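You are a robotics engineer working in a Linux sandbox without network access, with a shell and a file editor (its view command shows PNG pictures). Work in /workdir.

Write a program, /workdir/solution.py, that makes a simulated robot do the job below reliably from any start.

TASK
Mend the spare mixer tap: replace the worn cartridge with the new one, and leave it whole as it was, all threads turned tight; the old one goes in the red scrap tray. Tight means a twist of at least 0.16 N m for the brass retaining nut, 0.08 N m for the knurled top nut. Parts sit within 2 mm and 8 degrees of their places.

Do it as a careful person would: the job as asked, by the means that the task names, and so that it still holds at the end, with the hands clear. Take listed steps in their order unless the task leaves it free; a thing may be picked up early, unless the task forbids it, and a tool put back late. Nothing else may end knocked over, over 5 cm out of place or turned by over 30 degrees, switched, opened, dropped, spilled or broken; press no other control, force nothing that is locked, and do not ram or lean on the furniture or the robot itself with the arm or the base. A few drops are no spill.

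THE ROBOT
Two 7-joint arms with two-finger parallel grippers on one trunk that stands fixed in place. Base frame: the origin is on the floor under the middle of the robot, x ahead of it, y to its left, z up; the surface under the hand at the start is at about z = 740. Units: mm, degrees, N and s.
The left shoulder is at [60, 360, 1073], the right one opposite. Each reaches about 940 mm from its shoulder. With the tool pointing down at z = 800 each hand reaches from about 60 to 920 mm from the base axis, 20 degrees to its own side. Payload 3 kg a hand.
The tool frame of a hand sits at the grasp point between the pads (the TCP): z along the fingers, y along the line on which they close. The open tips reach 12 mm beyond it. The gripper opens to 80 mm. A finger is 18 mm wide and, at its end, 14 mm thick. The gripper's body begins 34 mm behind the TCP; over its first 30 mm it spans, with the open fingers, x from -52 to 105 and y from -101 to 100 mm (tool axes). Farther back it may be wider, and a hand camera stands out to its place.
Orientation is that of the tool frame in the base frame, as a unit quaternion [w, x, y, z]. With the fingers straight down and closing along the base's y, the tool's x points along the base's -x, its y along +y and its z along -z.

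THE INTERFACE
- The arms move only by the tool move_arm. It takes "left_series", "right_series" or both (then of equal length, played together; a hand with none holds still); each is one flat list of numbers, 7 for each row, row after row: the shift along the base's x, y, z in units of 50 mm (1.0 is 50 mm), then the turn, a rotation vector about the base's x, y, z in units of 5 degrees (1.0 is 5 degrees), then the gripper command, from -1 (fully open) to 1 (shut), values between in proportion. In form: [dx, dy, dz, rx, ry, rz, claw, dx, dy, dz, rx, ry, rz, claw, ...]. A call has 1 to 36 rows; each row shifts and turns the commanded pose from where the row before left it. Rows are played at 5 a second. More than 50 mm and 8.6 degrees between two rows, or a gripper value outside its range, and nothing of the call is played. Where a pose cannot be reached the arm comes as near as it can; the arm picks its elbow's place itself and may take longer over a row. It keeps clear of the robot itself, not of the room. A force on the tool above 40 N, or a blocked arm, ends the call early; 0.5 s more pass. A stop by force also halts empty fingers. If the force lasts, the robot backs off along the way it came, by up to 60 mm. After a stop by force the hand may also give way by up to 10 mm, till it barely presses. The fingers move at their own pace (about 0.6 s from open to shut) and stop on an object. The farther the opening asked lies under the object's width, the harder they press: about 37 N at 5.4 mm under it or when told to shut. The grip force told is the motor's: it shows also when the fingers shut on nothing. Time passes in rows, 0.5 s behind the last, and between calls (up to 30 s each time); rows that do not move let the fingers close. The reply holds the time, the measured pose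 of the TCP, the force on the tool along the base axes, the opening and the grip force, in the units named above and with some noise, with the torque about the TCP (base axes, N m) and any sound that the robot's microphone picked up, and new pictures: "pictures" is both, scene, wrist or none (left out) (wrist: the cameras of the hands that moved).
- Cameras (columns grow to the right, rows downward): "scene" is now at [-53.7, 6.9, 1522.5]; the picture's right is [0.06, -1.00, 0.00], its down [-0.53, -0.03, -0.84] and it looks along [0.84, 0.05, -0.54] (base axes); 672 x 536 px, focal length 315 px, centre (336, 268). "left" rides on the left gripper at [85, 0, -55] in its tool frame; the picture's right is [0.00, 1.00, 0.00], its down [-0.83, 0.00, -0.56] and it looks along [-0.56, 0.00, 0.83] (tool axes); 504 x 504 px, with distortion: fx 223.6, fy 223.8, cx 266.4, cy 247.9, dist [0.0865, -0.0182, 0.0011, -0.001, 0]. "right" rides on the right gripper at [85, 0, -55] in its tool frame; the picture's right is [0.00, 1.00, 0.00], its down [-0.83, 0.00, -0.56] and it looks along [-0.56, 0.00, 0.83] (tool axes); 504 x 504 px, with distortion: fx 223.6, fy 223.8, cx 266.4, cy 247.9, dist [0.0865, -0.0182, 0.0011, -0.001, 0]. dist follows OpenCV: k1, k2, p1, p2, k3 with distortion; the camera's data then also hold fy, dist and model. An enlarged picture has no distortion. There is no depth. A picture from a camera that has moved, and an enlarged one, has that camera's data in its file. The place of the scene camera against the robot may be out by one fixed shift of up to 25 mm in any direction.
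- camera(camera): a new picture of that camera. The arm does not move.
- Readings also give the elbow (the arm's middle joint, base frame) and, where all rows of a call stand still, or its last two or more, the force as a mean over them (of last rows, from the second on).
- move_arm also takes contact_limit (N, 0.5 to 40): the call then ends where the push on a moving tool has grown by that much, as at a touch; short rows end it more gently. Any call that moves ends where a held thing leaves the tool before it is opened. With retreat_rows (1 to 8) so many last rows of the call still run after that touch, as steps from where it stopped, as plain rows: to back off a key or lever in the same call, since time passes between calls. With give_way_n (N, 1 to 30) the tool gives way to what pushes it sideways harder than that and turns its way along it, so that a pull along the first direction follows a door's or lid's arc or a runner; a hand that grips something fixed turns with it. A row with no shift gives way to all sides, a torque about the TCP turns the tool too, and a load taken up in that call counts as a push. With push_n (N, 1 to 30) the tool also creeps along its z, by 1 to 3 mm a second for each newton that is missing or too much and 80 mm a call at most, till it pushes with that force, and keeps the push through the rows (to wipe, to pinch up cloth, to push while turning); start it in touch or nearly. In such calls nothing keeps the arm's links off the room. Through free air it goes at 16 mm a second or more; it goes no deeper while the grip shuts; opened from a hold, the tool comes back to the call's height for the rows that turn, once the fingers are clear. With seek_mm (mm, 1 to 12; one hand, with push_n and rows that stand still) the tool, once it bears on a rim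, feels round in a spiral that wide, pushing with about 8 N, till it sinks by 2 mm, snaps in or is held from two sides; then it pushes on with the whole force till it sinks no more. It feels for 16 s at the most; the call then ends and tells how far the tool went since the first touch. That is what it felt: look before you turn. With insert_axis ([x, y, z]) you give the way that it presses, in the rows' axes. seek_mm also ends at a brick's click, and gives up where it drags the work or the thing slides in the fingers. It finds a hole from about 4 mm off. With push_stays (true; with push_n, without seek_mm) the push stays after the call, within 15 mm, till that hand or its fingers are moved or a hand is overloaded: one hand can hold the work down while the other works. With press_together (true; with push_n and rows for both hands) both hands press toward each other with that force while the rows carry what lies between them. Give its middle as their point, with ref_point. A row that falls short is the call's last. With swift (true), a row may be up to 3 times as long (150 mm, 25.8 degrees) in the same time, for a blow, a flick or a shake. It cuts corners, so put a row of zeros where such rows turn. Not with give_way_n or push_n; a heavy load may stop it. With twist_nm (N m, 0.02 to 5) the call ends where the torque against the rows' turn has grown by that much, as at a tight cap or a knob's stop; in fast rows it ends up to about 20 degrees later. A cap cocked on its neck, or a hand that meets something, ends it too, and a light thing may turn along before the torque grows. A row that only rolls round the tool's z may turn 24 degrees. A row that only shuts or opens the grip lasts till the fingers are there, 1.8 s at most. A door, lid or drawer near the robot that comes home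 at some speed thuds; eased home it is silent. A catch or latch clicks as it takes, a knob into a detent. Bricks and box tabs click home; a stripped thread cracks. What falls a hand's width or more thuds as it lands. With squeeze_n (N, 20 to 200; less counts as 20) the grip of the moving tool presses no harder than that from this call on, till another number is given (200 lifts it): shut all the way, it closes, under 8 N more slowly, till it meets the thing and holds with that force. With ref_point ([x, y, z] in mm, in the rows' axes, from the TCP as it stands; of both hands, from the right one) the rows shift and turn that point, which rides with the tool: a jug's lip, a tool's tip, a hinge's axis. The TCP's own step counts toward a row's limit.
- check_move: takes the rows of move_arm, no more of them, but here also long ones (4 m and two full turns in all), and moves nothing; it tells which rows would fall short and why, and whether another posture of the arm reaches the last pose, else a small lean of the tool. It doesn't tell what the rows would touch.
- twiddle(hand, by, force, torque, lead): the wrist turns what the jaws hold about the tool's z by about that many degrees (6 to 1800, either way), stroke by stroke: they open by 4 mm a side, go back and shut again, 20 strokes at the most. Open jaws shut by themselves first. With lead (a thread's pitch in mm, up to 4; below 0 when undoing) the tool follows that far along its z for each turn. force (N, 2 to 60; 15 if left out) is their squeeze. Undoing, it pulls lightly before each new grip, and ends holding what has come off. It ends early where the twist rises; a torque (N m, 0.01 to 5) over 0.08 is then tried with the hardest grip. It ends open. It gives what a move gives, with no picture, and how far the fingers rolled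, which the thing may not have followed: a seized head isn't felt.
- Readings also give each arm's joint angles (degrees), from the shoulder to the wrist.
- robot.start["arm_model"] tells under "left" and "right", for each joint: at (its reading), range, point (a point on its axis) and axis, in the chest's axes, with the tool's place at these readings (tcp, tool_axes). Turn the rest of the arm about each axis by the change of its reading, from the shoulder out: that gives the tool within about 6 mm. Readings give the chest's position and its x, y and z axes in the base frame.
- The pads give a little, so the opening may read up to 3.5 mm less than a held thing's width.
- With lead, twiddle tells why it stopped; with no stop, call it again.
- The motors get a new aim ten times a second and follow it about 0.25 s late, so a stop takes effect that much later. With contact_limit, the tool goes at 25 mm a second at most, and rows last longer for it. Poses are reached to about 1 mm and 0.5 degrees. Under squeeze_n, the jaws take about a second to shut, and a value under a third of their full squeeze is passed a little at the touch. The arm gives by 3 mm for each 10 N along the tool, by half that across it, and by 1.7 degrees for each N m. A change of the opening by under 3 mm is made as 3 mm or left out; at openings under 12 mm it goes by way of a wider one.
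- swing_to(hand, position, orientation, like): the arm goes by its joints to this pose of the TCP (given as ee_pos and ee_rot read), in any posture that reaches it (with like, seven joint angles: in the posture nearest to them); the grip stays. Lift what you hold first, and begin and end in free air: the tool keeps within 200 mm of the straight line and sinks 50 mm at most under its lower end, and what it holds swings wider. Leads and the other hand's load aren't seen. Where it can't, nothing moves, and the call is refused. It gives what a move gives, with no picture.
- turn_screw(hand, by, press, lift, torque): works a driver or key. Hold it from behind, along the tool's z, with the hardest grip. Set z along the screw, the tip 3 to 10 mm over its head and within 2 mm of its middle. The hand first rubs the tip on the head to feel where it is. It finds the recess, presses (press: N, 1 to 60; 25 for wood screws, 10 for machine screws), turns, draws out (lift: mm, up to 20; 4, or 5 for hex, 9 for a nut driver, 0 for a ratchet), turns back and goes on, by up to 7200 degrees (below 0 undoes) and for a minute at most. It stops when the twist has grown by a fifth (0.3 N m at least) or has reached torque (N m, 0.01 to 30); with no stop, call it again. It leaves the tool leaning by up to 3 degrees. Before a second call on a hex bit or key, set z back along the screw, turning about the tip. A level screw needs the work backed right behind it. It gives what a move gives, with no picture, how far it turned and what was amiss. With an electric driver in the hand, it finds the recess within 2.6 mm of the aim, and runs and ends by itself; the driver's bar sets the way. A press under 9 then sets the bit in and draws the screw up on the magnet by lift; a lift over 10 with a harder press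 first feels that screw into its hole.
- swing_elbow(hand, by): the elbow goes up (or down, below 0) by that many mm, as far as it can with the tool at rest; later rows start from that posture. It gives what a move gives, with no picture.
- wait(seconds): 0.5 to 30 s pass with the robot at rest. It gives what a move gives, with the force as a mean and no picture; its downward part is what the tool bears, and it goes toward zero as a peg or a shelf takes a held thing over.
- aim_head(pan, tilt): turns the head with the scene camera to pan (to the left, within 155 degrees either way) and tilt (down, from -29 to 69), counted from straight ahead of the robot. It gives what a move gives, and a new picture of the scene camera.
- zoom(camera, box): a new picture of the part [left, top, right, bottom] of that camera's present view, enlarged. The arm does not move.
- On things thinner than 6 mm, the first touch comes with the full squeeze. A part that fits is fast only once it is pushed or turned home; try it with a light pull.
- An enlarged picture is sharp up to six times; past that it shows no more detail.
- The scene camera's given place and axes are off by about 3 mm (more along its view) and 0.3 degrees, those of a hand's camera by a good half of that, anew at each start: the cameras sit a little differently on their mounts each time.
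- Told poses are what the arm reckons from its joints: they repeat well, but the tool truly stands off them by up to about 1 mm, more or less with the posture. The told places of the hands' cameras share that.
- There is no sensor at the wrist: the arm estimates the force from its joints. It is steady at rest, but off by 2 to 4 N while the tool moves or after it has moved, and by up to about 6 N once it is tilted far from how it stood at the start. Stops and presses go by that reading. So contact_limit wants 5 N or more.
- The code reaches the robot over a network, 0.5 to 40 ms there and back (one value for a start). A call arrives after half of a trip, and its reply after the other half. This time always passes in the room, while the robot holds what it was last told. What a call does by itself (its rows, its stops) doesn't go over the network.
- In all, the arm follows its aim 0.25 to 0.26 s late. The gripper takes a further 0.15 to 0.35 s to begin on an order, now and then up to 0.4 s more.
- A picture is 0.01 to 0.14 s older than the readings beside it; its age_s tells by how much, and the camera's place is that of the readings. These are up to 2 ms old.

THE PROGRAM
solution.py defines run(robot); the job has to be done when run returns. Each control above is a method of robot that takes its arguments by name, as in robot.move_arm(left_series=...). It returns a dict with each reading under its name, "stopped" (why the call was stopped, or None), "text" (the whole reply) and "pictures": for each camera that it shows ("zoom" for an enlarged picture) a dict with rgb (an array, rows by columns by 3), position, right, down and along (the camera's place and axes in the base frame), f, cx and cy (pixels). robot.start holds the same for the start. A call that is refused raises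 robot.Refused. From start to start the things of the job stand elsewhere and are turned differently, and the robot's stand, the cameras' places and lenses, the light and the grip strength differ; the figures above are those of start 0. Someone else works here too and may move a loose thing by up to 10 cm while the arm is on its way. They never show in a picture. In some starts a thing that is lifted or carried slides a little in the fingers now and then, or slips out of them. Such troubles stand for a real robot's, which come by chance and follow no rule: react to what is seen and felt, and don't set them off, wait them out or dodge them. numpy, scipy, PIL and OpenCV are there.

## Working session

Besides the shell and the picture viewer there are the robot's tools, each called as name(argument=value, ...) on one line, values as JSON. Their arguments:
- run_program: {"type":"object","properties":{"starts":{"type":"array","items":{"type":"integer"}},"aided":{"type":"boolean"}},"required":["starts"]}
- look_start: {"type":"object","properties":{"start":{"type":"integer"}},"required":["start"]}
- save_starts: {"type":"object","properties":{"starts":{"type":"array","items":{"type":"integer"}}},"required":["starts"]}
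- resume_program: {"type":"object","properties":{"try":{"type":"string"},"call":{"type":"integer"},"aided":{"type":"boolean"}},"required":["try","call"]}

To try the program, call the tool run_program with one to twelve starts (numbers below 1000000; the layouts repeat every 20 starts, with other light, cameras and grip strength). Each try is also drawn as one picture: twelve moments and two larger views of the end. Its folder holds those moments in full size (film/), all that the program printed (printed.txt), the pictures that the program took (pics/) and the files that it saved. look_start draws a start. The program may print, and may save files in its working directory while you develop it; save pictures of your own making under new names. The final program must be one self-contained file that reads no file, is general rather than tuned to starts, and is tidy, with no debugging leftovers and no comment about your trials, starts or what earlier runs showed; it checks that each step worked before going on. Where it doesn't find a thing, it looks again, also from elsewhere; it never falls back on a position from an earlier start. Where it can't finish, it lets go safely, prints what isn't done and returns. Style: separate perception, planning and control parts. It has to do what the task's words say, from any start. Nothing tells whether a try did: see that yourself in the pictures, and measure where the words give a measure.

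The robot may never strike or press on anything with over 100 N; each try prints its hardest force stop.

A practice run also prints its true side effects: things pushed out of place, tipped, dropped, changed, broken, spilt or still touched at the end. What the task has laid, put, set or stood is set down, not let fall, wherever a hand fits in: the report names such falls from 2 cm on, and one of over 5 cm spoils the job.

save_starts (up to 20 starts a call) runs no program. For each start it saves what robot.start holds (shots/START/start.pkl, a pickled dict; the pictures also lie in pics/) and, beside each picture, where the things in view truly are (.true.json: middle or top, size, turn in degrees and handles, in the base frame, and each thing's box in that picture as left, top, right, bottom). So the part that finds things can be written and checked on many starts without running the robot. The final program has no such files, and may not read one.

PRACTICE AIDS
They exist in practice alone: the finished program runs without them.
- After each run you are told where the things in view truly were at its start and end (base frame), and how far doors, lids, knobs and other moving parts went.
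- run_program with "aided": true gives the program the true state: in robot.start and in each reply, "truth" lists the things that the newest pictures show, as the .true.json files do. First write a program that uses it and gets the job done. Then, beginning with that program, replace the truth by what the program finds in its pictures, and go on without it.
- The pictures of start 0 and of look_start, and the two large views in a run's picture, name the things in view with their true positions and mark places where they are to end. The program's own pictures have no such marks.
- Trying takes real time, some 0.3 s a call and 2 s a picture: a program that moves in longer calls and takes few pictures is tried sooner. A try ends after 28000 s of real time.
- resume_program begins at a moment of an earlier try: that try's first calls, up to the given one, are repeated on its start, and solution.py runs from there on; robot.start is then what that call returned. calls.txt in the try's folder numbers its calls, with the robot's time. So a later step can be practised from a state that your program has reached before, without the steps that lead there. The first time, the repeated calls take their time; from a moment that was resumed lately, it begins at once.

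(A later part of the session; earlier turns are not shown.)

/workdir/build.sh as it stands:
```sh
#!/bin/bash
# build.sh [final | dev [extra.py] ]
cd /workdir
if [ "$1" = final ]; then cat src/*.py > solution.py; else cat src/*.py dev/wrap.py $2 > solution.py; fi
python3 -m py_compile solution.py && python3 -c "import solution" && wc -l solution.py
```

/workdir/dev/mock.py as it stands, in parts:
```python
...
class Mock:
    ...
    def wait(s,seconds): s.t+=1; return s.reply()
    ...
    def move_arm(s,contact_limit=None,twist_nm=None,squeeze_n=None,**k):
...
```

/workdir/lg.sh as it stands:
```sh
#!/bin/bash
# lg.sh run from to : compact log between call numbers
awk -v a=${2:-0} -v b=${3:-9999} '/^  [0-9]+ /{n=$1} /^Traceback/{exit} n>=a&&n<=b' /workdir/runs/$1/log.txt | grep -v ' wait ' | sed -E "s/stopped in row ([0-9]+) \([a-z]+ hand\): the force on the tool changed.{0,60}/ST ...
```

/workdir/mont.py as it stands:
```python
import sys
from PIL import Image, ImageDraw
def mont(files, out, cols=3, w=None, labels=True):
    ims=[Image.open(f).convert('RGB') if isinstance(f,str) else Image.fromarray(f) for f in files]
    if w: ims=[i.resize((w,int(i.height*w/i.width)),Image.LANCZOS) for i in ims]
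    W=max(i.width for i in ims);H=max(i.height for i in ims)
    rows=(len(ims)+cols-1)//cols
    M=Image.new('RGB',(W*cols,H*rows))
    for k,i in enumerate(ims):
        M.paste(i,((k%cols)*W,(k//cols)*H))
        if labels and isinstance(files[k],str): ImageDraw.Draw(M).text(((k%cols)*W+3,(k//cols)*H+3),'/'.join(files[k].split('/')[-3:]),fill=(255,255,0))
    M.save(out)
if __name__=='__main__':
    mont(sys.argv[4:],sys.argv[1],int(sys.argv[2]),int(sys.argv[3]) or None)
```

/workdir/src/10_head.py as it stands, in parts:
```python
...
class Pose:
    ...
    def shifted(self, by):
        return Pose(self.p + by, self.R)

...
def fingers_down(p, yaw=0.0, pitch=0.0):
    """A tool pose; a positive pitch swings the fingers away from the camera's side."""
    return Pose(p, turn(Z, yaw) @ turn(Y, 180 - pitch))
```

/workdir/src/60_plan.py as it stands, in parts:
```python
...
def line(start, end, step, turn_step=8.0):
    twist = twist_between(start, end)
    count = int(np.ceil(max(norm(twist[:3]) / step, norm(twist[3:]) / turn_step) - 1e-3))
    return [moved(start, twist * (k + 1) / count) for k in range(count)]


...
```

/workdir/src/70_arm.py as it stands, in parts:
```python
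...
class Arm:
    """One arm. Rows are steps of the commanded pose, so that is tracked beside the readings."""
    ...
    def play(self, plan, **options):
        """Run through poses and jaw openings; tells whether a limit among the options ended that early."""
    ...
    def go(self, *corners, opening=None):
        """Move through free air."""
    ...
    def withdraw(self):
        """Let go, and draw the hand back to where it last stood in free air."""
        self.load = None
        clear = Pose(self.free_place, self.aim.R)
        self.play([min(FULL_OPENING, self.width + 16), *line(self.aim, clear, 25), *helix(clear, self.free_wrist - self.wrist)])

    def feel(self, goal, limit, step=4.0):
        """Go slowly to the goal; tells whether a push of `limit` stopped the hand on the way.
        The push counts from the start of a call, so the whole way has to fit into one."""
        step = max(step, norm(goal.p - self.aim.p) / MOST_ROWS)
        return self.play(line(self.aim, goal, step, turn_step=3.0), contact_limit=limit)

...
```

```bash
cd /workdir; for s in 47 62 48; do echo == $s; W=130 ./lg.sh 036_start$s | awk '/= held new/{c++} c==1 && /> free/{exit} c==1' | sed -E 's/ t [0-9.]+//; s/q7 [-0-9.]+//; s/ g .*[0-9] / /' | tail -22; done
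```

```text
== 47
 239 l n1 [684.4 99.5 904.6] yaw -0.7 tilt 0.5  F [0.2, -0.1, -0.4] Tz -0.09 w 24.8 
 240 l n1 [684.4 99.5 904.6] yaw -0.7 tilt 0.5  F [-1.5, 0.7, 4.5] Tz -0.07 w 24.8 
 241 l n1 [684.2 99.5 904. ] yaw -0.7 tilt 0.3  F [-0.2, 0.8, 7.4] Tz 0.02 w 24.8 
 242 l n1 [684.1 99.7 902.1] yaw -0.7 tilt 0.4  F [0.0, -0.4, 8.1] Tz 0.0 w 24.8 
 243 l n1 [683.8 99.8 900. ] yaw -0.6 tilt 0.4  F [-0.4, 1.4, 7.7] Tz 0.04 w 24.8 
 244 l n1 [683.9 99.6 898.3] yaw -0.7 tilt 0.4  F [-1.1, 0.1, 9.7] Tz -0.04 w 24.8 
 245 l n1 [683.7 99.7 897. ] yaw -0.7 tilt 0.5  F [-0.5, 0.0, 12.2] Tz -0.04 w 24.8 
 246 l n1 [683.7 99.8 894. ] yaw -0.7 tilt 0.5  F [-0.2, -0.5, 11.3] Tz -0.09 w 24.8 
 247 l n1 [683.7 99.5 891.9] yaw -0.7 tilt 0.5  F [0.1, 0.0, 11.0] Tz -0.05 w 24.8 
 248 l n1 [683.5 99.5 888.9] yaw -0.6 tilt 0.5  F [-0.5, -0.3, 11.6] Tz 0.09 w 24.8 
 249 l n1 [683.6 99.5 886.2] yaw -0.6 tilt 0.5  F [0.4, -0.7, 10.5] Tz -0.02 w 24.8 
 250 l n1 [683.5 99.5 884.3] yaw -0.6 tilt 0.5  F [0.2, -0.8, 10.7] Tz -0.06 w 24.8 
 251 l n1 [683.8 99.3 881.6] yaw -0.6 tilt 0.6  F [0.3, 0.4, 11.2] Tz -0.05 w 24.8 
 252 l n1 [683.7 99.2 879.2] yaw -0.6 tilt 0.6  F [-1.0, 0.7, 14.3] Tz -0.08 w 24.8 
 253 l n1 [683.8 99.2 879.2] yaw -0.6 tilt 0.5  F [-1.2, 1.2, 16.3] Tz -0.05 w 24.8 
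 254 l n1 [683.8 99.2 879.2] yaw -0.6 tilt 0.6  F [-1.8, -0.1, 19.7] Tz -0.06 w 24.8 
 255 l n1 [683.9 99.1 879.1] yaw -0.6 tilt 0.6  F [-1.3, 0.5, 24.1] Tz -0.06 w 24.8 
 256 l n1 [683.9 99. 879. ] yaw -0.6 tilt 0.8  F [-0.1, 0.4, 27.2] Tz -0.08 w 24.8 
 257 l n1 [683.9 99. 879. ] yaw -0.6 tilt 1.0  F [-1.8, 0.1, 32.5] Tz -0.05 w 24.8 
 258 l n30 [684.3 99.7 878.2] yaw 5.8 tilt 0.3  F [-3.5, 0.3, 1.6] Tz 0.07 w 24.4 (left ha
 = put [0.14 0.22 -1.3 ]
! install new cartridge the left arm was stopped in row 6 (left hand): the force on the tool passed its limit at 42 N (the reading
== 62
 355 l n1 [809.7 134.2 907.4] yaw -3.6 tilt 0.4  F [-0.8, 0.9, 5.1] Tz 0.05 w 24.9 
 356 l n1 [809.7 134.2 907.4] yaw -3.6 tilt 0.4  F [0.7, 0.9, 8.8] Tz 0.04 w 24.9 
 357 l n1 [809.4 134.4 907.3] yaw -3.6 tilt 0.6  F [2.2, -0.5, 11.0] Tz 0.07 w 24.9 
 358 l n1 [809.2 134.5 905.5] yaw -3.6 tilt 0.6  F [0.9, -0.7, 14.2] Tz 0.21 w 24.9 
 359 l n1 [808.9 134.6 903.3] yaw -3.6 tilt 0.6  F [-0.1, -0.4, 14.3] Tz 0.13 w 24.9 
 360 l n1 [808.7 134.7 901.2] yaw -3.6 tilt 0.6  F [1.2, -1.2, 14.3] Tz 0.23 w 24.9 
 361 l n1 [808.7 134.7 901.2] yaw -3.6 tilt 0.6  F [0.4, -1.2, 17.1] Tz 0.25 w 24.9 
 362 l n1 [808.8 134.7 899.6] yaw -3.6 tilt 0.6  F [0.3, -0.3, 19.7] Tz 0.16 w 24.9 
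 363 l n1 [808.5 134.6 897.4] yaw -3.6 tilt 0.8  F [1.1, -0.7, 20.5] Tz 0.29 w 24.9 
 364 l n1 [808.8 134.7 894.8] yaw -3.7 tilt 0.6  F [0.4, -0.5, 19.7] Tz 0.12 w 24.9 
 365 l n1 [808.4 134.5 892.2] yaw -3.7 tilt 0.7  F [-0.6, 0.4, 19.7] Tz 0.11 w 24.9 
 366 l n1 [808.6 134.7 889.5] yaw -3.7 tilt 0.6  F [-0.9, -0.9, 18.2] Tz 0.18 w 24.9 
 367 l n1 [808.5 134.6 887.2] yaw -3.7 tilt 0.6  F [-1.1, -0.8, 19.9] Tz 0.14 w 24.9 
 368 l n1 [808.3 134.4 885.2] yaw -3.6 tilt 0.8  F [1.5, 0.1, 19.6] Tz 0.13 w 24.9 
 369 l n1 [808.6 134.4 882.8] yaw -3.6 tilt 0.8  F [2.8, -1.0, 18.4] Tz 0.09 w 24.9 
 370 l n1 [808.6 134.4 882.7] yaw -3.6 tilt 0.8  F [0.9, -0.4, 22.3] Tz 0.09 w 24.9 
 371 l n1 [808.6 134.9 881.3] yaw -3.7 tilt 0.9  F [0.2, -1.5, 24.0] Tz 0.08 w 24.9 
 372 l n1 [808.9 134.8 881. ] yaw -3.6 tilt 1.1  F [1.4, -0.2, 27.1] Tz 0.08 w 24.9 
 373 l n1 [808.8 134.7 880.7] yaw -3.6 tilt 1.1  F [0.0, -1.5, 29.6] Tz 0.1 w 24.9 
 374 l n1 [808.7 134.7 880.6] yaw -3.6 tilt 0.7  F [-2.9, -0.2, 2.0] Tz 0.15 w 24.9 (left 
 = put [-0.56 -0.14 -1.1 ]
! install new cartridge the left arm was stopped in row 1 (left hand): the force on the tool passed its limit at 40 N (the reading
== 48
 372 l n1 [697.3 70.2 915.6] yaw -1.5 tilt 0.3  F [-1.8, 2.4, 5.4] Tz -0.07 w 24.8 
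 373 l n1 [697.1 70.3 913.8] yaw -1.6 tilt 0.2  F [1.5, -0.2, 5.4] Tz -0.02 w 24.8 
 374 l n1 [697. 70.7 911.3] yaw -1.5 tilt 0.3  F [1.9, 0.6, 4.6] Tz -0.03 w 24.8 
 375 l n1 [697. 70.7 909.6] yaw -1.5 tilt 0.3  F [0.3, -0.4, 4.9] Tz -0.02 w 24.8 
 376 l n1 [697. 70.7 908. ] yaw -1.6 tilt 0.2  F [0.4, 1.0, 6.5] Tz -0.11 w 24.8 
 377 l n1 [696.9 70.6 905.7] yaw -1.6 tilt 0.3  F [-1.1, 1.2, 7.4] Tz -0.12 w 24.8 
 378 l n1 [697.1 71. 903.1] yaw -1.5 tilt 0.2  F [1.4, 1.4, 7.0] Tz -0.19 w 24.8 
 379 l n1 [696.8 70.6 901.2] yaw -1.5 tilt 0.2  F [-0.6, 0.8, 7.5] Tz -0.1 w 24.8 
 380 l n1 [696.8 70.7 897.6] yaw -1.5 tilt 0.3  F [1.7, 1.5, 6.3] Tz -0.1 w 24.8 
 381 l n1 [697.1 70.6 895.7] yaw -1.5 tilt 0.3  F [0.8, 1.0, 6.5] Tz 0.01 w 24.8 
 382 l n1 [697.4 70.7 892.7] yaw -1.5 tilt 0.3  F [-0.8, 2.0, 8.6] Tz -0.13 w 24.8 
 383 l n1 [697.2 70.6 890.7] yaw -1.5 tilt 0.3  F [-0.2, 2.3, 7.1] Tz -0.19 w 24.8 
 384 l n1 [696.9 70.6 890.2] yaw -1.5 tilt 0.1  F [1.6, 1.3, 10.2] Tz -0.32 w 24.8 
 385 l n1 [696.9 70.6 890.2] yaw -1.5 tilt 0.1  F [-0.1, 2.4, 15.7] Tz -0.32 w 24.8 
 386 l n1 [696.9 70.6 890.2] yaw -1.5 tilt 0.2  F [-1.7, 3.1, 19.2] Tz -0.34 w 24.8 
 387 l n1 [696.9 70.6 890.2] yaw -1.5 tilt 0.3  F [0.3, 1.5, 23.0] Tz -0.31 w 24.8 
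 388 l n1 [697. 70.5 890.1] yaw -1.5 tilt 0.5  F [1.6, 1.8, 26.1] Tz -0.32 w 24.8 
 389 l n1 [697. 70.5 890. ] yaw -1.6 tilt 0.5  F [2.3, -2.0, 28.9] Tz -0.24 w 24.8 
 390 l n1 [696.6 70.6 890. ] yaw -1.6 tilt 0.5  F [2.4, 4.9, 32.4] Tz -0.07 w 24.8 
 391 l n30 [696.7 70.8 890. ] yaw -1.5 tilt 0.2  F [-1.6, 1.2, -0.4] Tz -0.28 w 24.8 (left
 = put [-0.82 0.56 -0.33]
! install new cartridge the left arm was stopped in row 1 (left hand): the force on the tool passed its limit at 41 N (the reading
```

```bash
cd /workdir && for s in 41 43 45 60; do echo == $s; W=200 ./lg.sh 036_start$s | awk '/> install (brass|dome|lever|top)/{d=1} d&&/cl: 12/{c=1} /= put/{if(c)print; c=0} c' | sed -E 's/^ *[0-9]+ l n([0-9]+).* \[ *([-0-9.]+) +([-0-9.]+) +([-0-9.]+) *\] yaw.*F \[.*, (.*)\] Tz[^[]*/n\1:\4(\5)/' | tr '\n' ' ' | sed 's/\] n/]\nn/g'; echo; done
```

```text
== 41
n17:893.4(-0.3) n1:891.(-0.2) n1:889.(-0.5) n1:886.8(0.2) n1:886.8(3.2) n1:886.8(7.4) n1:886.8(9.2) n2:886.8(-0.3)  = put [0.16 -0.28 4.36]
n18:891.5(1.1) n1:888.8(1.5) n1:886.4(0.2) n1:883.7(0.5) n1:882.7(4.4) n1:882.6(8.3) n1:882.6(11.5) n1:882.5(16.1) n1:882.4(19.5) n1:881.3(20.5)[heard: snap]
n1:881.3(25.1) n1:881.2(27.7) n1:881.2(31.1) n4:881.2(1.7)  = put [0.23 -0.22 -0.5 ]
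n12:908.6(0.5) n1:906.7(-0.8) n1:904.(-0.7) n1:901.7(1.1) n1:900.4(3.1) n1:900.4(6.6) n1:900.4(11.5) n1:900.3(14.6) n2:900.3(2.5)  = put [0.27 -0.28 0.09]
n6:926.2(1.1) n1:923.9(0.2) n1:922.(1.2) n1:919.(0.0) n1:919.(3.4) n1:919.(8.1) n2:919.(-0.2)  = put [0.55 -0.07 2.64] 
== 43
n17:897.2(-0.3) n1:894.9(-0.9) n1:892.(-1.1) n1:889.(-3.0) n1:888.9(2.6) n1:888.9(5.4) n1:888.9(8.5) n2:888.9(-2.6)  = put [0.06 -0.03 4.38]
n18:894.(-0.3) n1:892.3(1.1) n1:889.9(1.0) n1:887.7(1.8) n1:884.7(2.7) n1:884.5(6.7) n1:884.4(10.1) n1:884.3(12.8) n1:884.2(17.9) n1:883.6(18.3)[heard: snap]
n1:883.6(22.7) n1:883.6(25.8) n1:883.6(30.2) n5:883.6(0.3)  = put [0.32 0.23 -0.28]
n12:911.3(-0.1) n1:908.1(-1.8) n1:905.7(-1.0) n1:903.2(0.0) n1:902.5(1.8) n1:902.4(6.7) n1:902.4(9.9) n1:902.4(14.0) n2:902.3(0.5)  = put [0.01 0.21 0.1 ]
n6:928.4(-0.4) n1:926.(-0.7) n1:924.3(1.1) n1:923.6(3.7) n1:920.9(3.8) n1:920.9(7.7) n1:920.9(0.1)  = put [1.06 0.16 2.57] 
== 45
n17:896.3(0.5) n1:894.5(1.5) n1:891.8(1.2) n1:889.9(1.2) n1:889.9(4.7) n1:889.9(8.2) n2:889.9(2.3)  = put [-0.05 0.04 4.68]
n18:894.9(2.3) n1:890.3(1.6) n1:888.4(2.6) n1:886.4(2.4) n1:885.1(4.9) n1:885.(8.5) n1:884.9(11.3) n1:884.8(14.9) n1:883.8(16.8)[heard: snap]
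n1:883.8(20.8) n1:883.8(22.9) n1:883.8(27.6) n1:883.8(27.6) n1:883.7(31.2) n5:883.8(5.2)  = put [0.32 0.23 -0.21]
n12:910.5(-0.6) n1:908.8(0.0) n1:906.(-1.2) n1:903.4(-1.8) n1:901.8(-0.2) n1:901.8(4.0) n1:901.8(5.8) n1:901.8(10.5) n1:901.8(12.9) n1:901.7(14.3) n3:901.9(-1.6)  = put [-0.23 0.41 0.41]
n6:928.3(0.5) n1:926.(0.3) n1:924.(1.6) n1:921.4(1.2) n1:921.(3.2) n1:921.(6.6) n1:920.9(8.7) n2:920.9(0.6)  = put [0.93 0.46 2.56] 
== 60
n17:901.4(-1.1) n1:898.4(-1.6) n1:896.(0.1) n1:894.6(1.4) n1:894.6(4.1) n1:894.6(7.4) n2:894.6(2.5)  = put [-0.16 0.01 4.8 ]
n18:899.4(0.3) n1:896.6(0.1) n1:894.2(-0.8) n1:891.9(0.6) n1:890.5(1.8) n1:890.4(5.2) n1:890.4(8.6) n1:890.3(11.2) n1:890.2(15.5) n1:889.1(14.3)[heard: snap]
n1:889.1(18.8) n1:889.1(21.8) n1:889.(25.9) n1:889.(28.7) n1:889.(29.9) n1:889.(31.1) n5:889.(0.0)  = put [-0.09 -0.11 -0.35]
n12:918.3(-0.1) n1:916.5(1.6) n1:916.2(5.5) n1:916.1(8.4) n1:909.1(1.6) n1:909.1(4.8) n1:909.1(9.3) n1:909.1(11.2) n1:909.1(14.0) n3:909.1(0.2)  = put [-0.81 -0.07 0.65]
n6:935.(-0.3) n1:931.9(-0.1) n1:930.1(-0.8) n1:929.6(2.7) n1:926.5(4.5) n1:926.5(8.0) n1:926.5(1.4)  = put [0.08 -0.04 2.53] 
```

```bash
cd /workdir && awk '/DROP new/{c=1} c' runs/036_start48/log.txt | grep -v '^  [0-9]\|^    #' | cut -c1-150; grep -n "111 N" runs/036_start48/log.txt | head -1 | cut -c1-200
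```

```text
DROP new cartridge [411.7 173.3 899. ]
! find_tap  the new cartridge slipped out of the fingers
> free_hands 
> hunt new cartridge
   truth [([412.0, 173.0, 790.0], -93.0, 0)]
   = examined [412.24 173.33 763.63] 0.7 [411.99 172.74 749.14] yaw -2.6 tilt 0.0 0
> install new cartridge
> pick_up new cartridge  
   = grip left [411.99 172.74 804.64] yaw -2.6 tilt 0.0 spin, lean [0. 0.] open 44.8
   = grip left [412.4  172.77 804.12] yaw -3.6 tilt 0.0 spin, lean [-0.  0.] open 44.8
   = held new cartridge [-0.18  0.25 55.1 ] [ 0.01 -1.    2.06]
   = put [ 0.17  0.71 -0.24]
! install new cartridge the left arm was stopped in row 10 (left hand): the force on the tool passed its limit at 40 N (the readings are from after th
> free_hands 
   = held new cartridge [ 0.65  0.16 54.74] [ 0.11  0.06 -3.84]
> install new cartridge
   = held new cartridge [ 0.58  0.16 54.75] [ 0.11  0.   -4.04]
   = put [-0.71  0.57  0.12]
! install new cartridge the left arm was stopped in row 1 (left hand): the force on the tool passed its limit at 40 N (the readings are from after the
> free_hands 
   = held new cartridge [ 0.08  0.16 54.65] [ 0.14 -0.75 -4.23]
> set_down left 
   = held new cartridge [-0.15  0.16 54.66] [ 0.14 -0.98 -4.16]
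> install new cartridge
> pick_up new cartridge  
   = grip left [413.11 173.59 804.44] yaw -6.9 tilt 0.0 spin, lean [-0.  0.] open 44.8
   = grip left [412.5  173.65 805.05] yaw -6.9 tilt 0.0 spin, lean [-0.  0.] open 44.8
   = held new cartridge [-0.39  0.01 56.23] [-0.01 -0.07 -1.43]
   = put [-0.32  0.25 -1.24]
! install new cartridge the left arm was stopped in row 4 (left hand): the force on the tool passed its limit at 40 N (the readings are from after the
> free_hands 
   = held new cartridge [-0.32  0.06 54.92] [-0.01  0.05 -1.  ]
> install new cartridge
   = held new cartridge [-0.46  0.07 55.02] [-0.01  0.02 -0.6 ]
   = put [-0.35 -0.11  0.06]
! install new cartridge the left arm was stopped in row 17 (left hand): the force on the tool passed its limit at 44 N (the readings are from after th
> free_hands 
   = held new cartridge [-0.28  0.07 54.61] [-0.01  0.59 -5.25]
> install new cartridge
   = held new cartridge [-0.26  0.07 54.65] [-0.01  0.66 -5.15]
   = put [-1.99 -0.19  0.63]
! install new cartridge the left arm was stopped in row 19 (left hand): the force on the tool passed its limit at 54 N (the readings are from after th
> free_hands 
   = held new cartridge [-1.42  0.06 54.63] [ 0.    0.3  -4.62]
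> set_down left 
   = held new cartridge [-1.64  0.1  54.54] [ 0.01  0.02 -4.43]
> install new cartridge
> pick_up new cartridge  
   = grip left [413.94 172.87 804.37] yaw -7.0 tilt 0.0 spin, lean [-0.  0.] open 44.8
! measure left new cartridge  the new cartridge is not where it was
> free_hands 
> hunt new cartridge
   truth [([424.0, 208.0, 761.0], -99.0, 46)]
   = examined [426.15 222.1  763.43] 0.27 [430.07 266.91 769.3 ] yaw 81.5 tilt 35.5 145
   = examined [144.95 -37.92 763.43] 0.0 [170.71 -98.28 769.02] yaw 89.8 tilt 89.8 90
   = examined [ 666.25 -211.3   763.43] 0.0 [ 650.64 -229.25  800.35] yaw -113.4 tilt 16.4 164
! examine new cartridge  the right arm fell short of its goal
   = examined [413.94 172.87 783.43] 0.0 [415.12 175.33 835.65] yaw 139.7 tilt 27.8 152
   = examined [503.79 200.08 783.43] 0.0 [493.93 209.01 775.81] yaw -41.1 tilt 27.4 153
   = examined [511.99 313.06 783.43] 0.0 [499.4  317.96 787.71] yaw -169.3 tilt 30.3 150
   = examined [463.67   2.26 783.43] 0.0 [453.38   3.95 783.86] yaw -147.9 tilt 31.9 148
! hunt new cartridge the new cartridge is nowhere to be seen
> free_hands 
> hunt new cartridge
   truth [([521.0, 685.0, 745.0], -92.0, 71)]
   = examined [520.27 666.08 763.43] 0.43 [518.71 645.67 730.21] yaw 179.0 tilt 70.0 70
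   = examined [ 666.64 -209.1   763.43] 0.0 [ 665.19 -191.95  791.84] yaw -16.3 tilt 26.4 154
   = examined [163.32  85.93 763.43] 0.0 [182.39  70.91 771.31] yaw 84.2 tilt 88.9 91
   = examined [950.42 819.99 763.43] 0.0 [901.99 831.05 790.96] yaw -137.6 tilt 80.7 99
   = examined [413.94 172.87 783.43] 0.0 [409.97 172.1  842.75] yaw 105.4 tilt 32.9 147
   = examined [503.79 200.08 783.43] 0.0 [488.88 194.96 783.91] yaw 129.0 tilt 19.5 161
   = examined [511.99 313.06 783.43] 0.0 [499.98 319.84 790.84] yaw -67.4 tilt 28.4 152
   = examined [463.67   2.26 783.43] 0.0 [455.77   5.51 775.92] yaw 121.9 tilt 31.7 148
> install new cartridge
> pick_up new cartridge  
   = grip left [520.87 693.98 750.22] yaw -92.4 tilt 35.0 spin, lean [ 90. -35.] open 44.8
   = grip left [518.   694.96 750.83] yaw 87.2 tilt 35.0 spin, lean [-90.  35.] open 44.8
! pick_up new cartridge   the left arm was stopped in row 1 (left hand): the force on the tool passed its limit at 111 N (the readings are from after 
> free_hands 
> install new cartridge
> pick_up new cartridge  
   = grip left [518.   694.96 750.83] yaw -92.8 tilt 35.0 spin, lean [ 90. -35.] open 44.8
! measure left new cartridge  the new cartridge is not where it was
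> free_hands 
> hunt new cartridge
   truth [([516.0, 592.0, 767.0], 0.0, 90)]
   = examined [511.85 608.6  763.43] 0.66 [515.45 633.46 767.42] yaw -89.8 tilt 89.3 91
> install new cartridge
> pick_up new cartridge  
   = grip left [515.79 581.6  769.62] yaw -89.5 tilt 45.7 spin, lean [-20.  45.] open 44.8
   = grip left [516.07 581.56 768.9 ] yaw -89.8 tilt 44.4 spin, lean [-90.  45.] open 44.8
> set_down left 
   = held new cartridge [34.21  0.92 37.74] [33.31 32.03 85.26]
> pick_up new cartridge  
   = grip left [ 485.16 -236.63  806.15] yaw -0.2 tilt 0.0 spin, lean [ 0. -0.] open 44.8
   = grip left [ 485.75 -235.94  804.69] yaw -4.6 tilt 0.0 spin, lean [ 0. -0.] open 44.8
   = held new cartridge [ 0.15 -0.07 55.08] [-0.07 -0.87 -3.27]
   = put [-0.22  0.7  -0.06]
! install new cartridge the left arm was stopped in row 6 (left hand): the force on the tool passed its limit at 42 N (the readings are from after the
> give_up 
> free_hands 
   = held new cartridge [ 0.73  0.06 54.57] [-0.08 -0.38 -4.02]
> set_down left 
   = held new cartridge [ 0.45  0.04 54.48] [-0.06 -0.8  -4.32]
> stand_clear 
1042:  857 move l n1 {'squeeze_n': 200} t 1885.4 [518.9 699.9 759.8] yaw 87.6 tilt 34.7 q7 16.4 F [2.0, 2.9, 0.1] Tz -0.1 w 18.9 g 3.6 ['stopped in row 1 (left hand): the force on the tool passed its 
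```

```bash
cd /workdir && n=$(grep -n "measure left new cartridge  the new" runs/036_start48/log.txt | head -1 | cut -d: -f1); sed -n "$((n-22)),$((n))p" runs/036_start48/log.txt | grep -v wait | cut -c1-200; W=220 ./lg.sh 036_start48 843 862; ls runs/036_start48 | grep -E '^o8[45]'; ls runs/036_start48/film
```

```text
! install new cartridge the left arm was stopped in row 19 (left hand): the force on the tool passed its limit at 54 N (the readings are from after the stop); the commanded pose is now the measured on
> free_hands 
  693 move r n2  t 1255.1 [ 420.  -418.6 1090.1] yaw 0.3 tilt 0.3 q7 -16.3 F [-0.6, -1.3, 1.0] Tz 0.12 w 79.8 g 0.0 
  694 move l n19 {'contact_limit': 10} t 1259.4 [696.1  70.  951. ] yaw -0.6 tilt 1.0 q7 27.7 F [0.4, 0.8, -0.7] Tz 0.06 w 24.4 g 36.7 
    #696 held_pose<check_load score 0.75 [698.71  70.05 896.21] yaw -5.2 tilt 0.8 (1 guesses 0.1s)
   = held new cartridge [-1.42  0.06 54.63] [ 0.    0.3  -4.62]
> set_down left 
  698 move l n15  t 1266.5 [410.7 173.3 831.8] yaw -2.5 tilt 0.4 q7 29.3 F [0.5, 1.5, -1.3] Tz 0.01 w 24.4 g 37.5 
    #700 held_pose<check_load score 0.81 [412.67 173.64 776.97] yaw -7.0 tilt 0.3 (1 guesses 0.1s)
   = held new cartridge [-1.64  0.1  54.54] [ 0.01  0.02 -4.43]
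  702 move l n6 {'contact_limit': 10} t 1269.3 [411.1 173.4 806. ] yaw -2.5 tilt 0.4 q7 32.4 F [0.0, 0.6, 0.2] Tz 0.02 w 24.4 g 37.2 
  703 move l n36 {'contact_limit': 7} t 1270.9 [412.2 172.8 803.4] yaw -2.5 tilt 0.4 q7 32.6 F [-1.3, 1.1, -0.6] Tz -0.04 w 24.4 g 37.0 ['stopped in row 5 (left hand): the force on the tool changed by
  704 move l n4  t 1272.4 [410.  174.1 831.4] yaw -5.8 tilt 0.0 q7 25.2 F [1.5, 1.4, -0.5] Tz -0.09 w 40.6 g 0.0 
> install new cartridge
> pick_up new cartridge  
   = grip left [413.94 172.87 804.37] yaw -7.0 tilt 0.0 spin, lean [-0.  0.] open 44.8
  706 move l n3  t 1273.9 [412.9 173.6 862.7] yaw -6.8 tilt 0.5 q7 20.6 F [1.4, 2.0, -1.9] Tz 0.02 w 65.5 g 0.0 
    #708 fit_part<measure_loose score 0.08 [424.66 170.88 742.78] yaw -5.3 tilt 0.0 (1 guesses 0.1s)
    #708 fit_part<measure_loose score 0.09 [424.76 170.88 742.7 ] yaw -2.4 tilt 0.0 (21 guesses 0.2s)
! measure left new cartridge  the new cartridge is not where it was
 843 l n8 t 1833.8 [420.3 420. 1090. ] yaw -0.2 tilt 0.3 q7 -26.4 F [0.7, 1.7, -0.6] Tz -0.05 w 65.5 g 0.1 
 844 l n11 t 1836.5 [461.1 -57.3 962.1] yaw -2.3 tilt 0.6 q7 20.9 F [1.2, 3.0, -0.3] Tz 0.08 w 65.5 g 0.1 
 #842 attempt<<genexpr> score 0.11 [460.86 -4. 747.89] yaw 14.0 tilt 2.1 
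 #842 attempt<<genexpr> score 0.09 [397.34 -30.48 774.32] yaw 10.8 tilt 85.6 (180 guesses 4.9s)
 #842 attempt<<genexpr> score 0.16 [444.07 -11.47 831.8 ] yaw 11.7 tilt 2.9 
 #842 attempt<fit_stray score 0.23 [455.59 5.88 776.66] yaw -129.2 tilt 30.8 (1092 guesses 25.6s)
 = examined [463.67 2.26 783.43] 0.0 [455.77 5.51 775.92] yaw 121.9 tilt 31.7 148
> install new cartridge
> pick_up new cartridge 
 847 l n11 t 1869.3 [420.3 420.3 1089.5] yaw -0.3 tilt 0.1 q7 -25.3 F [0.6, 2.0, -0.5] Tz 0.07 w 65.5 g 0.1 
 = grip left [520.87 693.98 750.22] yaw -92.4 tilt 35.0 spin, lean [90. -35.] open 44.8
 849 l n15 t 1873.0 [523.3 725.9 796.4] yaw -92.2 tilt 35.2 q7 -148.5 F [2.2, 1.6, -1.5] Tz -0.08 w 65.5 g 0.1 
 #851 fit_part<measure_loose score 0.77 [515.82 646.65 730.82] yaw 178.9 tilt 70.0 
 = grip left [518. 694.96 750.83] yaw 87.2 tilt 35.0 spin, lean [-90. 35.] open 44.8
 853 l n24 t 1879.6 [518.8 725.4 796.4] yaw 87.4 tilt 35.1 q7 17.7 F [1.0, 2.0, -1.3] Tz 0.01 w 65.5 g 0.1 
 854 l n2 t 1880.7 [517.6 718.3 786.3] yaw 86.9 tilt 35.1 q7 17.0 F [0.1, 1.9, -0.7] Tz 0.08 w 44.5 g 0.1 
 856 l n11 cl: 10 t 1884.4 [518. 695.6 750.3] yaw 87.5 tilt 34.8 q7 16.2 F [1.2, 2.4, -1.9] Tz -0.02 w 44.5 g 0.0 
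 857 l n1 squeeze_n: 200 t 1885.4 [518.9 699.9 759.8] yaw 87.6 tilt 34.7 q7 16.4 F [2.0, 2.9, 0.1] Tz -0.1 w 18.9 g 3.6 [stopped in row 1 (left hand): the force on the tool passed its limit at 111 N (the readings are fro
! pick_up new cartridge the left arm was stopped in row 1 (left hand): the force on the tool passed its limit at 111 N (the readings are from after the stop); the commanded pose is now the measured one
> free_hands 
 858 l n4 t 1886.7 [518.9 719. 785.6] yaw 87.9 tilt 34.8 q7 18.0 F [1.7, -0.1, -0.7] Tz -0.13 w 34.7 g 0.1 
 859 r n1 t 1888.6 [420.1 -421.5 1089.5] yaw -0.2 tilt 0.1 q7 -12.1 F [-0.6, -0.6, 0.5] Tz -0.01 w 79.8 g 0.3 
> install new cartridge
> pick_up new cartridge 
 = grip left [518. 694.96 750.83] yaw -92.8 tilt 35.0 spin, lean [90. -35.] open 44.8
 861 l n26 t 1895.0 [518.3 726.4 795.1] yaw -92.7 tilt 35.0 q7 -149.6 F [1.1, 1.3, -1.3] Tz 0.02 w 65.7 g 0.1 
 #863 fit_part<measure_loose score 0.06 [517.3 652.79 723.95] yaw 175.1 tilt 70.0 
 #863 fit_part<measure_loose score 0.14 [528.09 636.58 724.8 ] yaw -147.0 tilt 70.0 
! measure left new cartridge the new cartridge is not where it was
> free_hands 
o842_210.jpg
o842_211.jpg
o842_212.jpg
o842_213.jpg
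o851_214.jpg
00_0s.png
01_34s.png
02_88s.png
03_124s.png
04_337s.png
05_512s.png
06_793s.png
07_1040s.png
08_1277s.png
09_1549s.png
10_1869s.png
11_2049s.png
```

View /workdir/runs/036_start48/film.png

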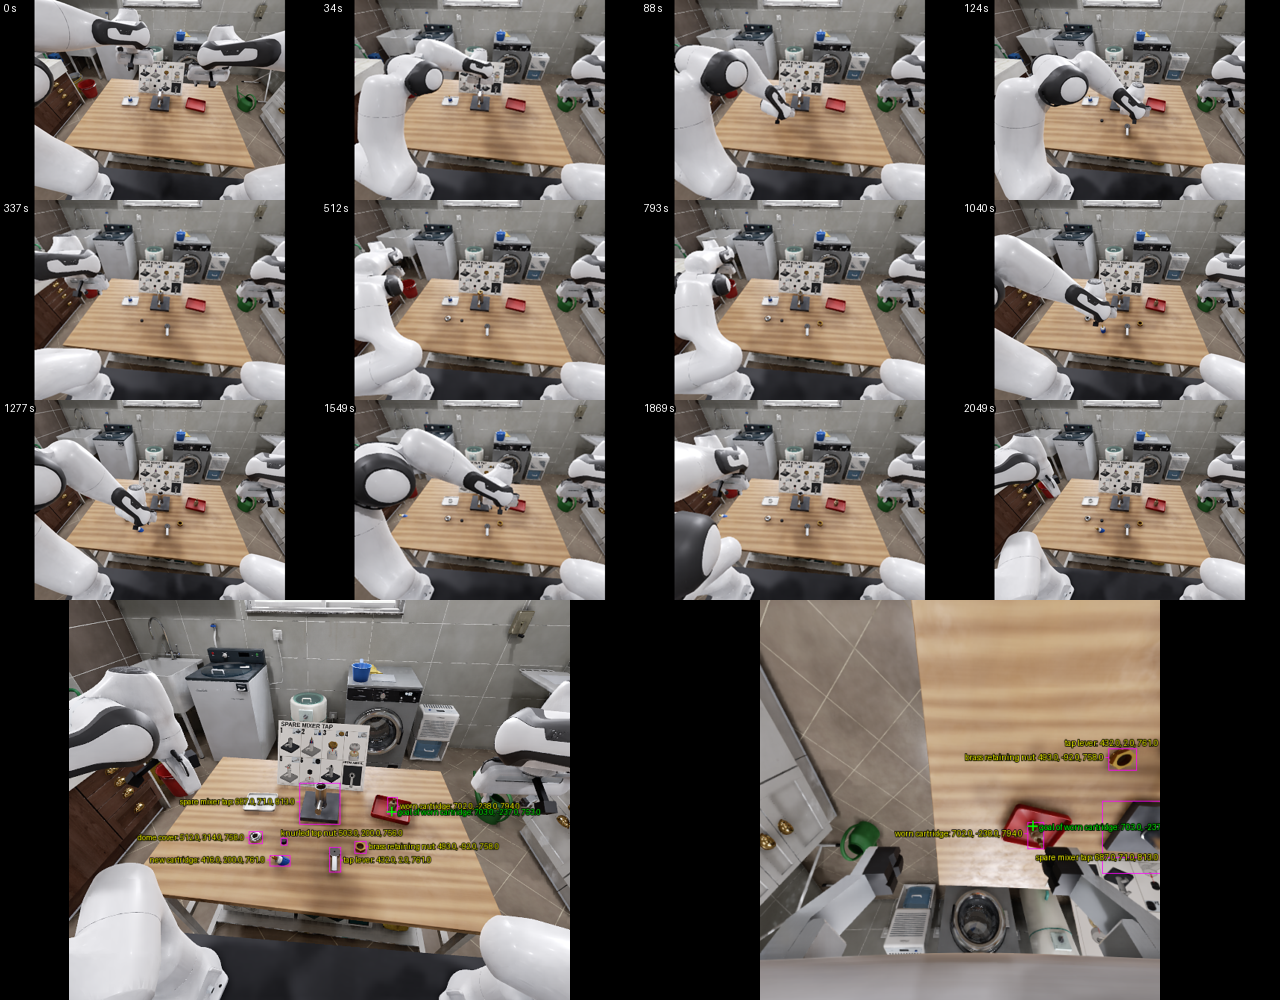

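```bash
cd /workdir && ls runs/036_start48/pics | sed -n '1,400p' | tr '\n' ' ' | cut -c1-100; python3 - <<'E'
import pickle,cv2,numpy as np
T=pickle.load(open('runs/036_start48/tape.pkl','rb'))
k=[]
for n,x in enumerate(T[1:],1):
    if x[0]=='zoom' and n>690:
        t=[(t['centre'],t.get('yaw'),t.get('tilt')) for t in x[2].get('truth') or [] if 'new' in t['name']]
        if t: print(n,t); cv2.imwrite(f'tmp/z{n}.png',cv2.imdecode(x[2]['pictures']['zoom']['rgb'],1)[...,::-1])
E
```

```text
000_left.json 000_left.png 000_right.json 000_right.png 000_scene.json 000_scene.png 003_zoom.json 0
696 [([698.0, 70.0, 937.0], -96.0, 0)]
700 [([413.0, 173.0, 818.0], -98.0, 1)]
708 [([423.0, 201.0, 761.0], -99.0, 46)]
713 [([425.0, 218.0, 761.0], -99.0, 46)]
716 [([426.0, 224.0, 761.0], -99.0, 46)]
720 [([429.0, 240.0, 761.0], -99.0, 46)]
723 [([430.0, 249.0, 761.0], -99.0, 46)]
727 [([432.0, 262.0, 761.0], -99.0, 46)]
730 [([433.0, 268.0, 761.0], -99.0, 46)]
734 [([448.0, 365.0, 761.0], -99.0, 46)]
738 [([450.0, 384.0, 761.0], -99.0, 46)]
742 [([487.0, 487.0, 761.0], -98.0, 46)]
745 [([491.0, 495.0, 761.0], -98.0, 46)]
751 [([517.0, 613.0, 761.0], -97.0, 46)]
754 [([518.0, 619.0, 761.0], -97.0, 46)]
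757 [([521.0, 684.0, 745.0], -92.0, 71)]
760 [([521.0, 684.0, 745.0], -92.0, 71)]
763 [([521.0, 684.0, 745.0], -92.0, 71)]
766 [([521.0, 684.0, 745.0], -92.0, 71)]
769 [([521.0, 685.0, 745.0], -92.0, 71)]
772 [([521.0, 685.0, 745.0], -92.0, 71)]
777 [([520.0, 685.0, 745.0], -92.0, 71)]
780 [([520.0, 685.0, 745.0], -92.0, 71)]
784 [([520.0, 685.0, 745.0], -92.0, 71)]
787 [([520.0, 685.0, 745.0], -92.0, 71)]
791 [([520.0, 685.0, 745.0], -92.0, 71)]
794 [([520.0, 685.0, 745.0], -92.0, 71)]
798 [([520.0, 685.0, 745.0], -92.0, 71)]
801 [([520.0, 685.0, 745.0], -92.0, 71)]
805 [([520.0, 685.0, 745.0], -92.0, 71)]
809 [([520.0, 685.0, 745.0], -92.0, 71)]
813 [([519.0, 685.0, 745.0], -92.0, 71)]
816 [([519.0, 685.0, 745.0], -92.0, 71)]
819 [([519.0, 685.0, 745.0], -92.0, 71)]
823 [([519.0, 685.0, 745.0], -92.0, 71)]
827 [([519.0, 685.0, 745.0], -92.0, 71)]
831 [([518.0, 685.0, 745.0], -92.0, 71)]
835 [([518.0, 685.0, 745.0], -92.0, 71)]
838 [([518.0, 685.0, 745.0], -92.0, 71)]
842 [([518.0, 685.0, 745.0], -92.0, 71)]
846 [([518.0, 685.0, 745.0], -92.0, 71)]
851 [([517.0, 685.0, 745.0], -92.0, 71)]
863 [([516.0, 592.0, 767.0], 0.0, 90)]
868 [([516.0, 592.0, 767.0], 0.0, 90)]
871 [([516.0, 592.0, 767.0], 0.0, 90)]
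875 [([516.0, 592.0, 767.0], 0.0, 90)]
878 [([516.0, 592.0, 767.0], 0.0, 90)]
882 [([516.0, 592.0, 767.0], 0.0, 90)]
885 [([516.0, 592.0, 767.0], 0.0, 90)]
889 [([516.0, 592.0, 767.0], 0.0, 90)]
899 [([486.0, -235.0, 817.0], -94.0, 1)]
900 [([486.0, -235.0, 817.0], -94.0, 1)]
908 [([486.0, -236.0, 790.0], -95.0, 0)]
919 [([697.0, 69.0, 937.0], -93.0, 0)]
920 [([697.0, 69.0, 937.0], -93.0, 0)]
921 [([697.0, 69.0, 937.0], -93.0, 0)]
950 [([699.0, 70.0, 937.0], -90.0, 0)]
954 [([412.0, 173.0, 818.0], -99.0, 0)]
```

```bash
cd /workdir && python3 mont.py tmp/m.png 3 500 tmp/z{700,708,727,730,851,900}.png
```

```text
(no output)
```

View /workdir/tmp/m.png

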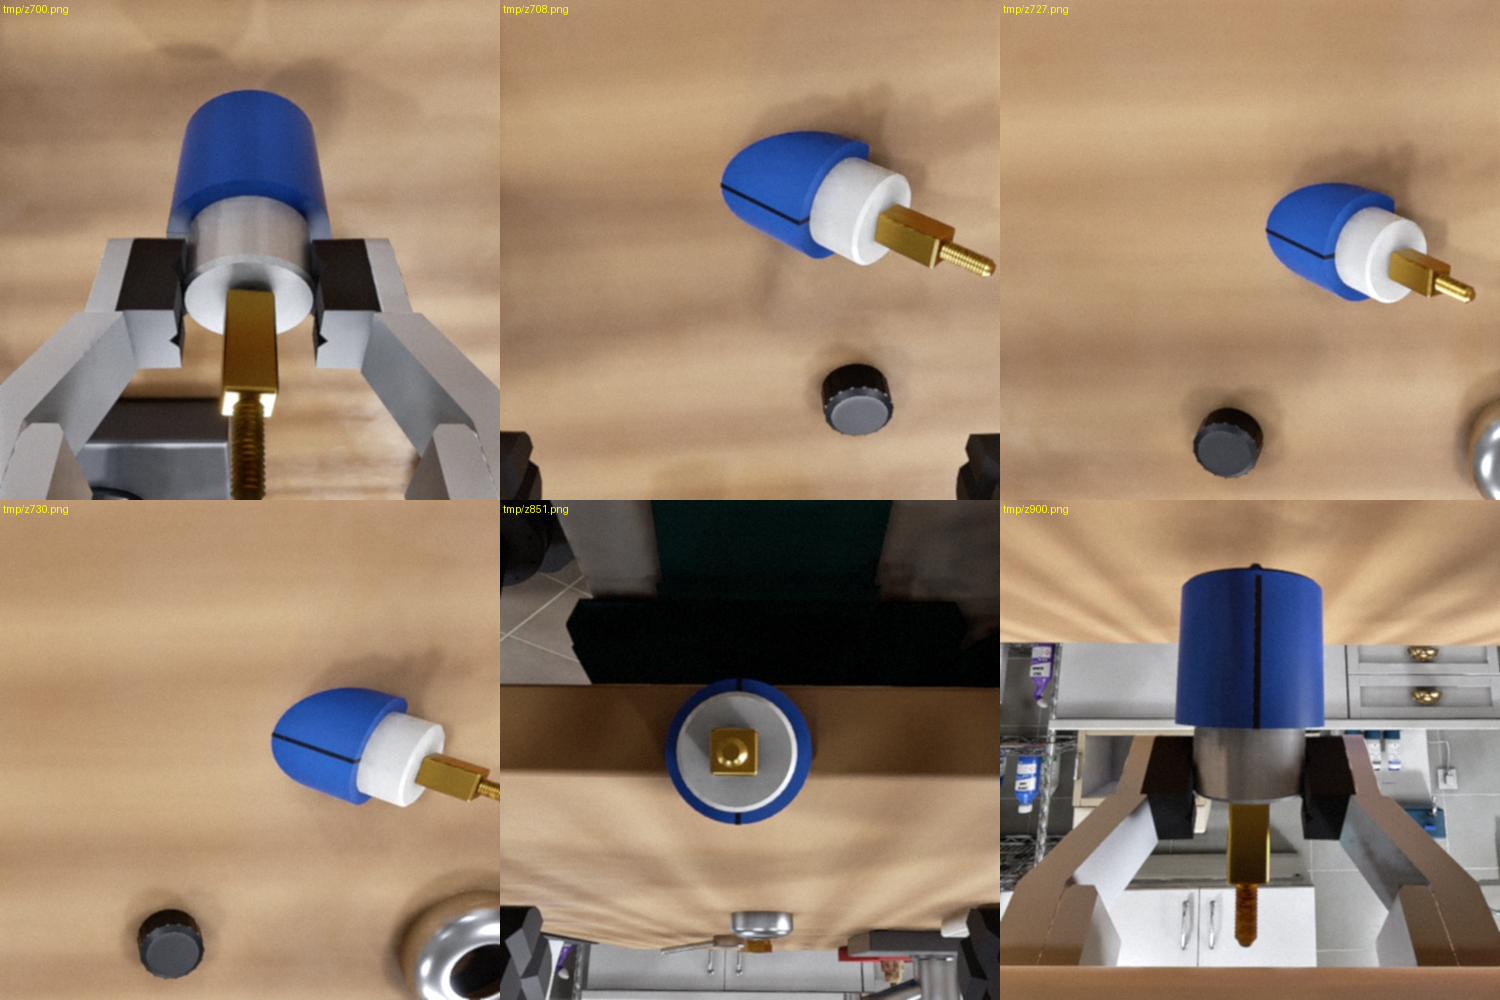

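```bash
cd /workdir && grep -n "move_arm" runs/036_start48/calls.txt | awk 'NR>0' | grep -E " 12(6[6-9]|7[0-4])\.[0-9]" | cut -c1-150; cat > dev/e1.py <<'E'
def _truth(robot,name):
    t=[(t['centre'],t['yaw'],t['tilt'],t['foot_top_z']) for t in robot.camera(camera='left')['truth'] if name in t['name']]; print(t)
def _run(robot):
    a=Arm(robot,'left'); a.opening=0
    _truth(robot,'new')
    a.play([40.4]); _truth(robot,'new')
    for i in range(3): robot.wait(seconds=0.5); _truth(robot,'new')
    for i in range(4): a.play([a.aim.shifted(14*Z)]); _truth(robot,'new')
E
./build.sh dev dev/e1.py
```

```text
710:710 1266.5 s move_arm
714:714 1269.3 s move_arm
715:715 1270.9 s move_arm
716:716 1272.4 s move_arm
718:718 1273.9 s move_arm
1911 solution.py
```

resume_program(try="036_start48", call=715, aided=true)

```text
start 48: the program ran to its end; ended at 1278 s after 17 calls; force stops 8, the hardest at 54 N; side effects: none; picture: runs/037_start48/film.png
truly, at the start (base frame, mm): spare mixer tap middle [687.0, 71.0, 813.0], turned -92.0 degrees; new cartridge middle [711.0, 341.0, 795.0], turned -88.0 degrees; tap lever middle [666.0, 72.0, 906.0], turned -92.0 degrees; dome cover middle [698.0, 70.0, 886.0], turned -92.0 degrees; knurled top nut middle [698.0, 70.0, 917.0], turned -92.0 degrees; red scrap tray top [703.0, -237.0, 753.0], turned -105.0 degrees; scrap tray middle [703.0, -237.0, 762.0], turned -105.0 degrees; spares tray middle [711.0, 341.0, 758.0], turned -88.0 degrees
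truly, at the end (base frame, mm): spare mixer tap middle [687.0, 71.0, 813.0], turned -92.0 degrees; new cartridge middle [412.0, 173.0, 790.0], turned -98.0 degrees; tap lever middle [432.0, 2.0, 761.0], turned -89.0 degrees; brass retaining nut middle [493.0, -92.0, 758.0], turned -92.0 degrees; dome cover middle [512.0, 314.0, 758.0], turned -93.0 degrees; knurled top nut middle [503.0, 200.0, 756.0], turned -90.0 degrees; worn cartridge middle [702.0, -238.0, 794.0], turned -92.0 degrees; red scrap tray top [703.0, -237.0, 753.0], turned -105.0 degrees; spares tray middle [711.0, 342.0, 758.0], turned -88.0 degrees
[([414.0, 173.0, 790.0], -98.0, 2, [749.0, 832.0])]
[([412.0, 173.0, 790.0], -98.0, 0, [749.0, 831.0])]
[([412.0, 173.0, 790.0], -98.0, 0, [749.0, 831.0])]
[([412.0, 173.0, 790.0], -98.0, 0, [749.0, 831.0])]
[([412.0, 173.0, 790.0], -98.0, 0, [749.0, 831.0])]
[([412.0, 173.0, 790.0], -98.0, 0, [749.0, 831.0])]
[([412.0, 173.0, 790.0], -98.0, 0, [749.0, 831.0])]
[([412.0, 173.0, 790.0], -98.0, 0, [749.0, 831.0])]
[([412.0, 173.0, 790.0], -98.0, 0, [749.0, 831.0])]
```

```bash
cd /workdir && python3 - <<'E'
import pickle,numpy as np
np.set_printoptions(precision=3,suppress=True)
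T=pickle.load(open('runs/036_start48/tape.pkl','rb'))
for n in (704,706): print(np.reshape(T[n][1]['left_series'],(-1,7)))
open('dev/e1.py','w').write(f'''
def _truth(robot,name):
    t=[(t['centre'],t['yaw'],t['tilt'],t['foot_top_z']) for t in robot.camera(camera='left')['truth'] if name in t['name']]; print(t)
def _run(robot):
    r=robot.move_arm(left_series={T[704][1]['left_series']}); print(r['clock']); _truth(robot,'new')
    robot.wait(seconds=0.5); _truth(robot,'new')
    r=robot.move_arm(left_series={T[706][1]['left_series']}); print(r['clock']); _truth(robot,'new')
''')
E
./build.sh dev dev/e1.py
```

```text
[[ 0.     0.     0.     0.     0.     0.    -0.01 ]
 [-0.012  0.004  0.276  0.     0.     0.    -0.01 ]
 [-0.012  0.004  0.276  0.     0.     0.    -0.01 ]
 [ 0.     0.     0.     0.004  0.003 -0.66  -0.01 ]]
[[ 0.     0.     0.     0.     0.     0.    -0.65 ]
 [ 0.     0.     0.438  0.     0.     0.    -0.65 ]
 [ 0.059 -0.006  0.199 -0.044  0.07  -0.227 -0.65 ]]
1910 solution.py
```

resume_program(try="036_start48", call=715, aided=true)

```text
start 48: the program ran to its end; ended at 1275 s after 6 calls; force stops 0; side effects: none; picture: runs/038_start48/film.png
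truly, at the start (base frame, mm): spare mixer tap middle [687.0, 71.0, 813.0], turned -92.0 degrees; new cartridge middle [711.0, 341.0, 795.0], turned -88.0 degrees; tap lever middle [666.0, 72.0, 906.0], turned -92.0 degrees; dome cover middle [698.0, 70.0, 886.0], turned -92.0 degrees; knurled top nut middle [698.0, 70.0, 917.0], turned -92.0 degrees; red scrap tray top [703.0, -237.0, 753.0], turned -105.0 degrees; scrap tray middle [703.0, -237.0, 762.0], turned -105.0 degrees; spares tray middle [711.0, 341.0, 758.0], turned -88.0 degrees
truly, at the end (base frame, mm): spare mixer tap middle [687.0, 71.0, 813.0], turned -92.0 degrees; new cartridge middle [423.0, 201.0, 761.0], turned -99.0 degrees; tap lever middle [432.0, 2.0, 761.0], turned -89.0 degrees; brass retaining nut middle [493.0, -92.0, 758.0], turned -92.0 degrees; dome cover middle [512.0, 314.0, 758.0], turned -93.0 degrees; knurled top nut middle [503.0, 200.0, 756.0], turned -90.0 degrees; worn cartridge middle [702.0, -238.0, 794.0], turned -92.0 degrees; red scrap tray top [703.0, -237.0, 753.0], turned -105.0 degrees; spares tray middle [711.0, 342.0, 758.0], turned -88.0 degrees
1272.4
[([418.0, 172.0, 783.0], -98.0, 0, [742.0, 824.0])]
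[([418.0, 173.0, 776.0], -98.0, 0, [735.0, 817.0])]
1274.9
[([423.0, 201.0, 761.0], -99.0, 46, [719.0, 802.0])]
```

```bash
cd /workdir && cat > dev/e1.py <<'E'
def _truth(robot,name):
    return [(t['centre'],t['yaw'],t['tilt']) for t in robot.camera(camera='left')['truth'] if name in t['name']][0]
def _run(robot):
    a=Arm(robot,'left'); a.opening=0; rng=np.random.default_rng(0)
    for i in range(24):
        p=np.array([412,173,804.]) if i>=16 else np.array([rng.uniform(360,440),rng.uniform(110,450),804])
        g=fingers_down(p,-2.5); a.go(a.aim.shifted(28*Z),g.shifted(28*Z))
        a.feel(g.shifted(3*Z),10,5); a.feel(g.shifted(-30*Z),7,1.4)
        a.withdraw(); t=_truth(robot,'new'); print(i,p[:2].round(),t)
        if t[0][2]<788: break
        a.play(line(a.aim,fingers_down([*t[0][:2],804],-2.5),10)+[0.0])
E
./build.sh dev dev/e1.py
```

```text
1914 solution.py
```

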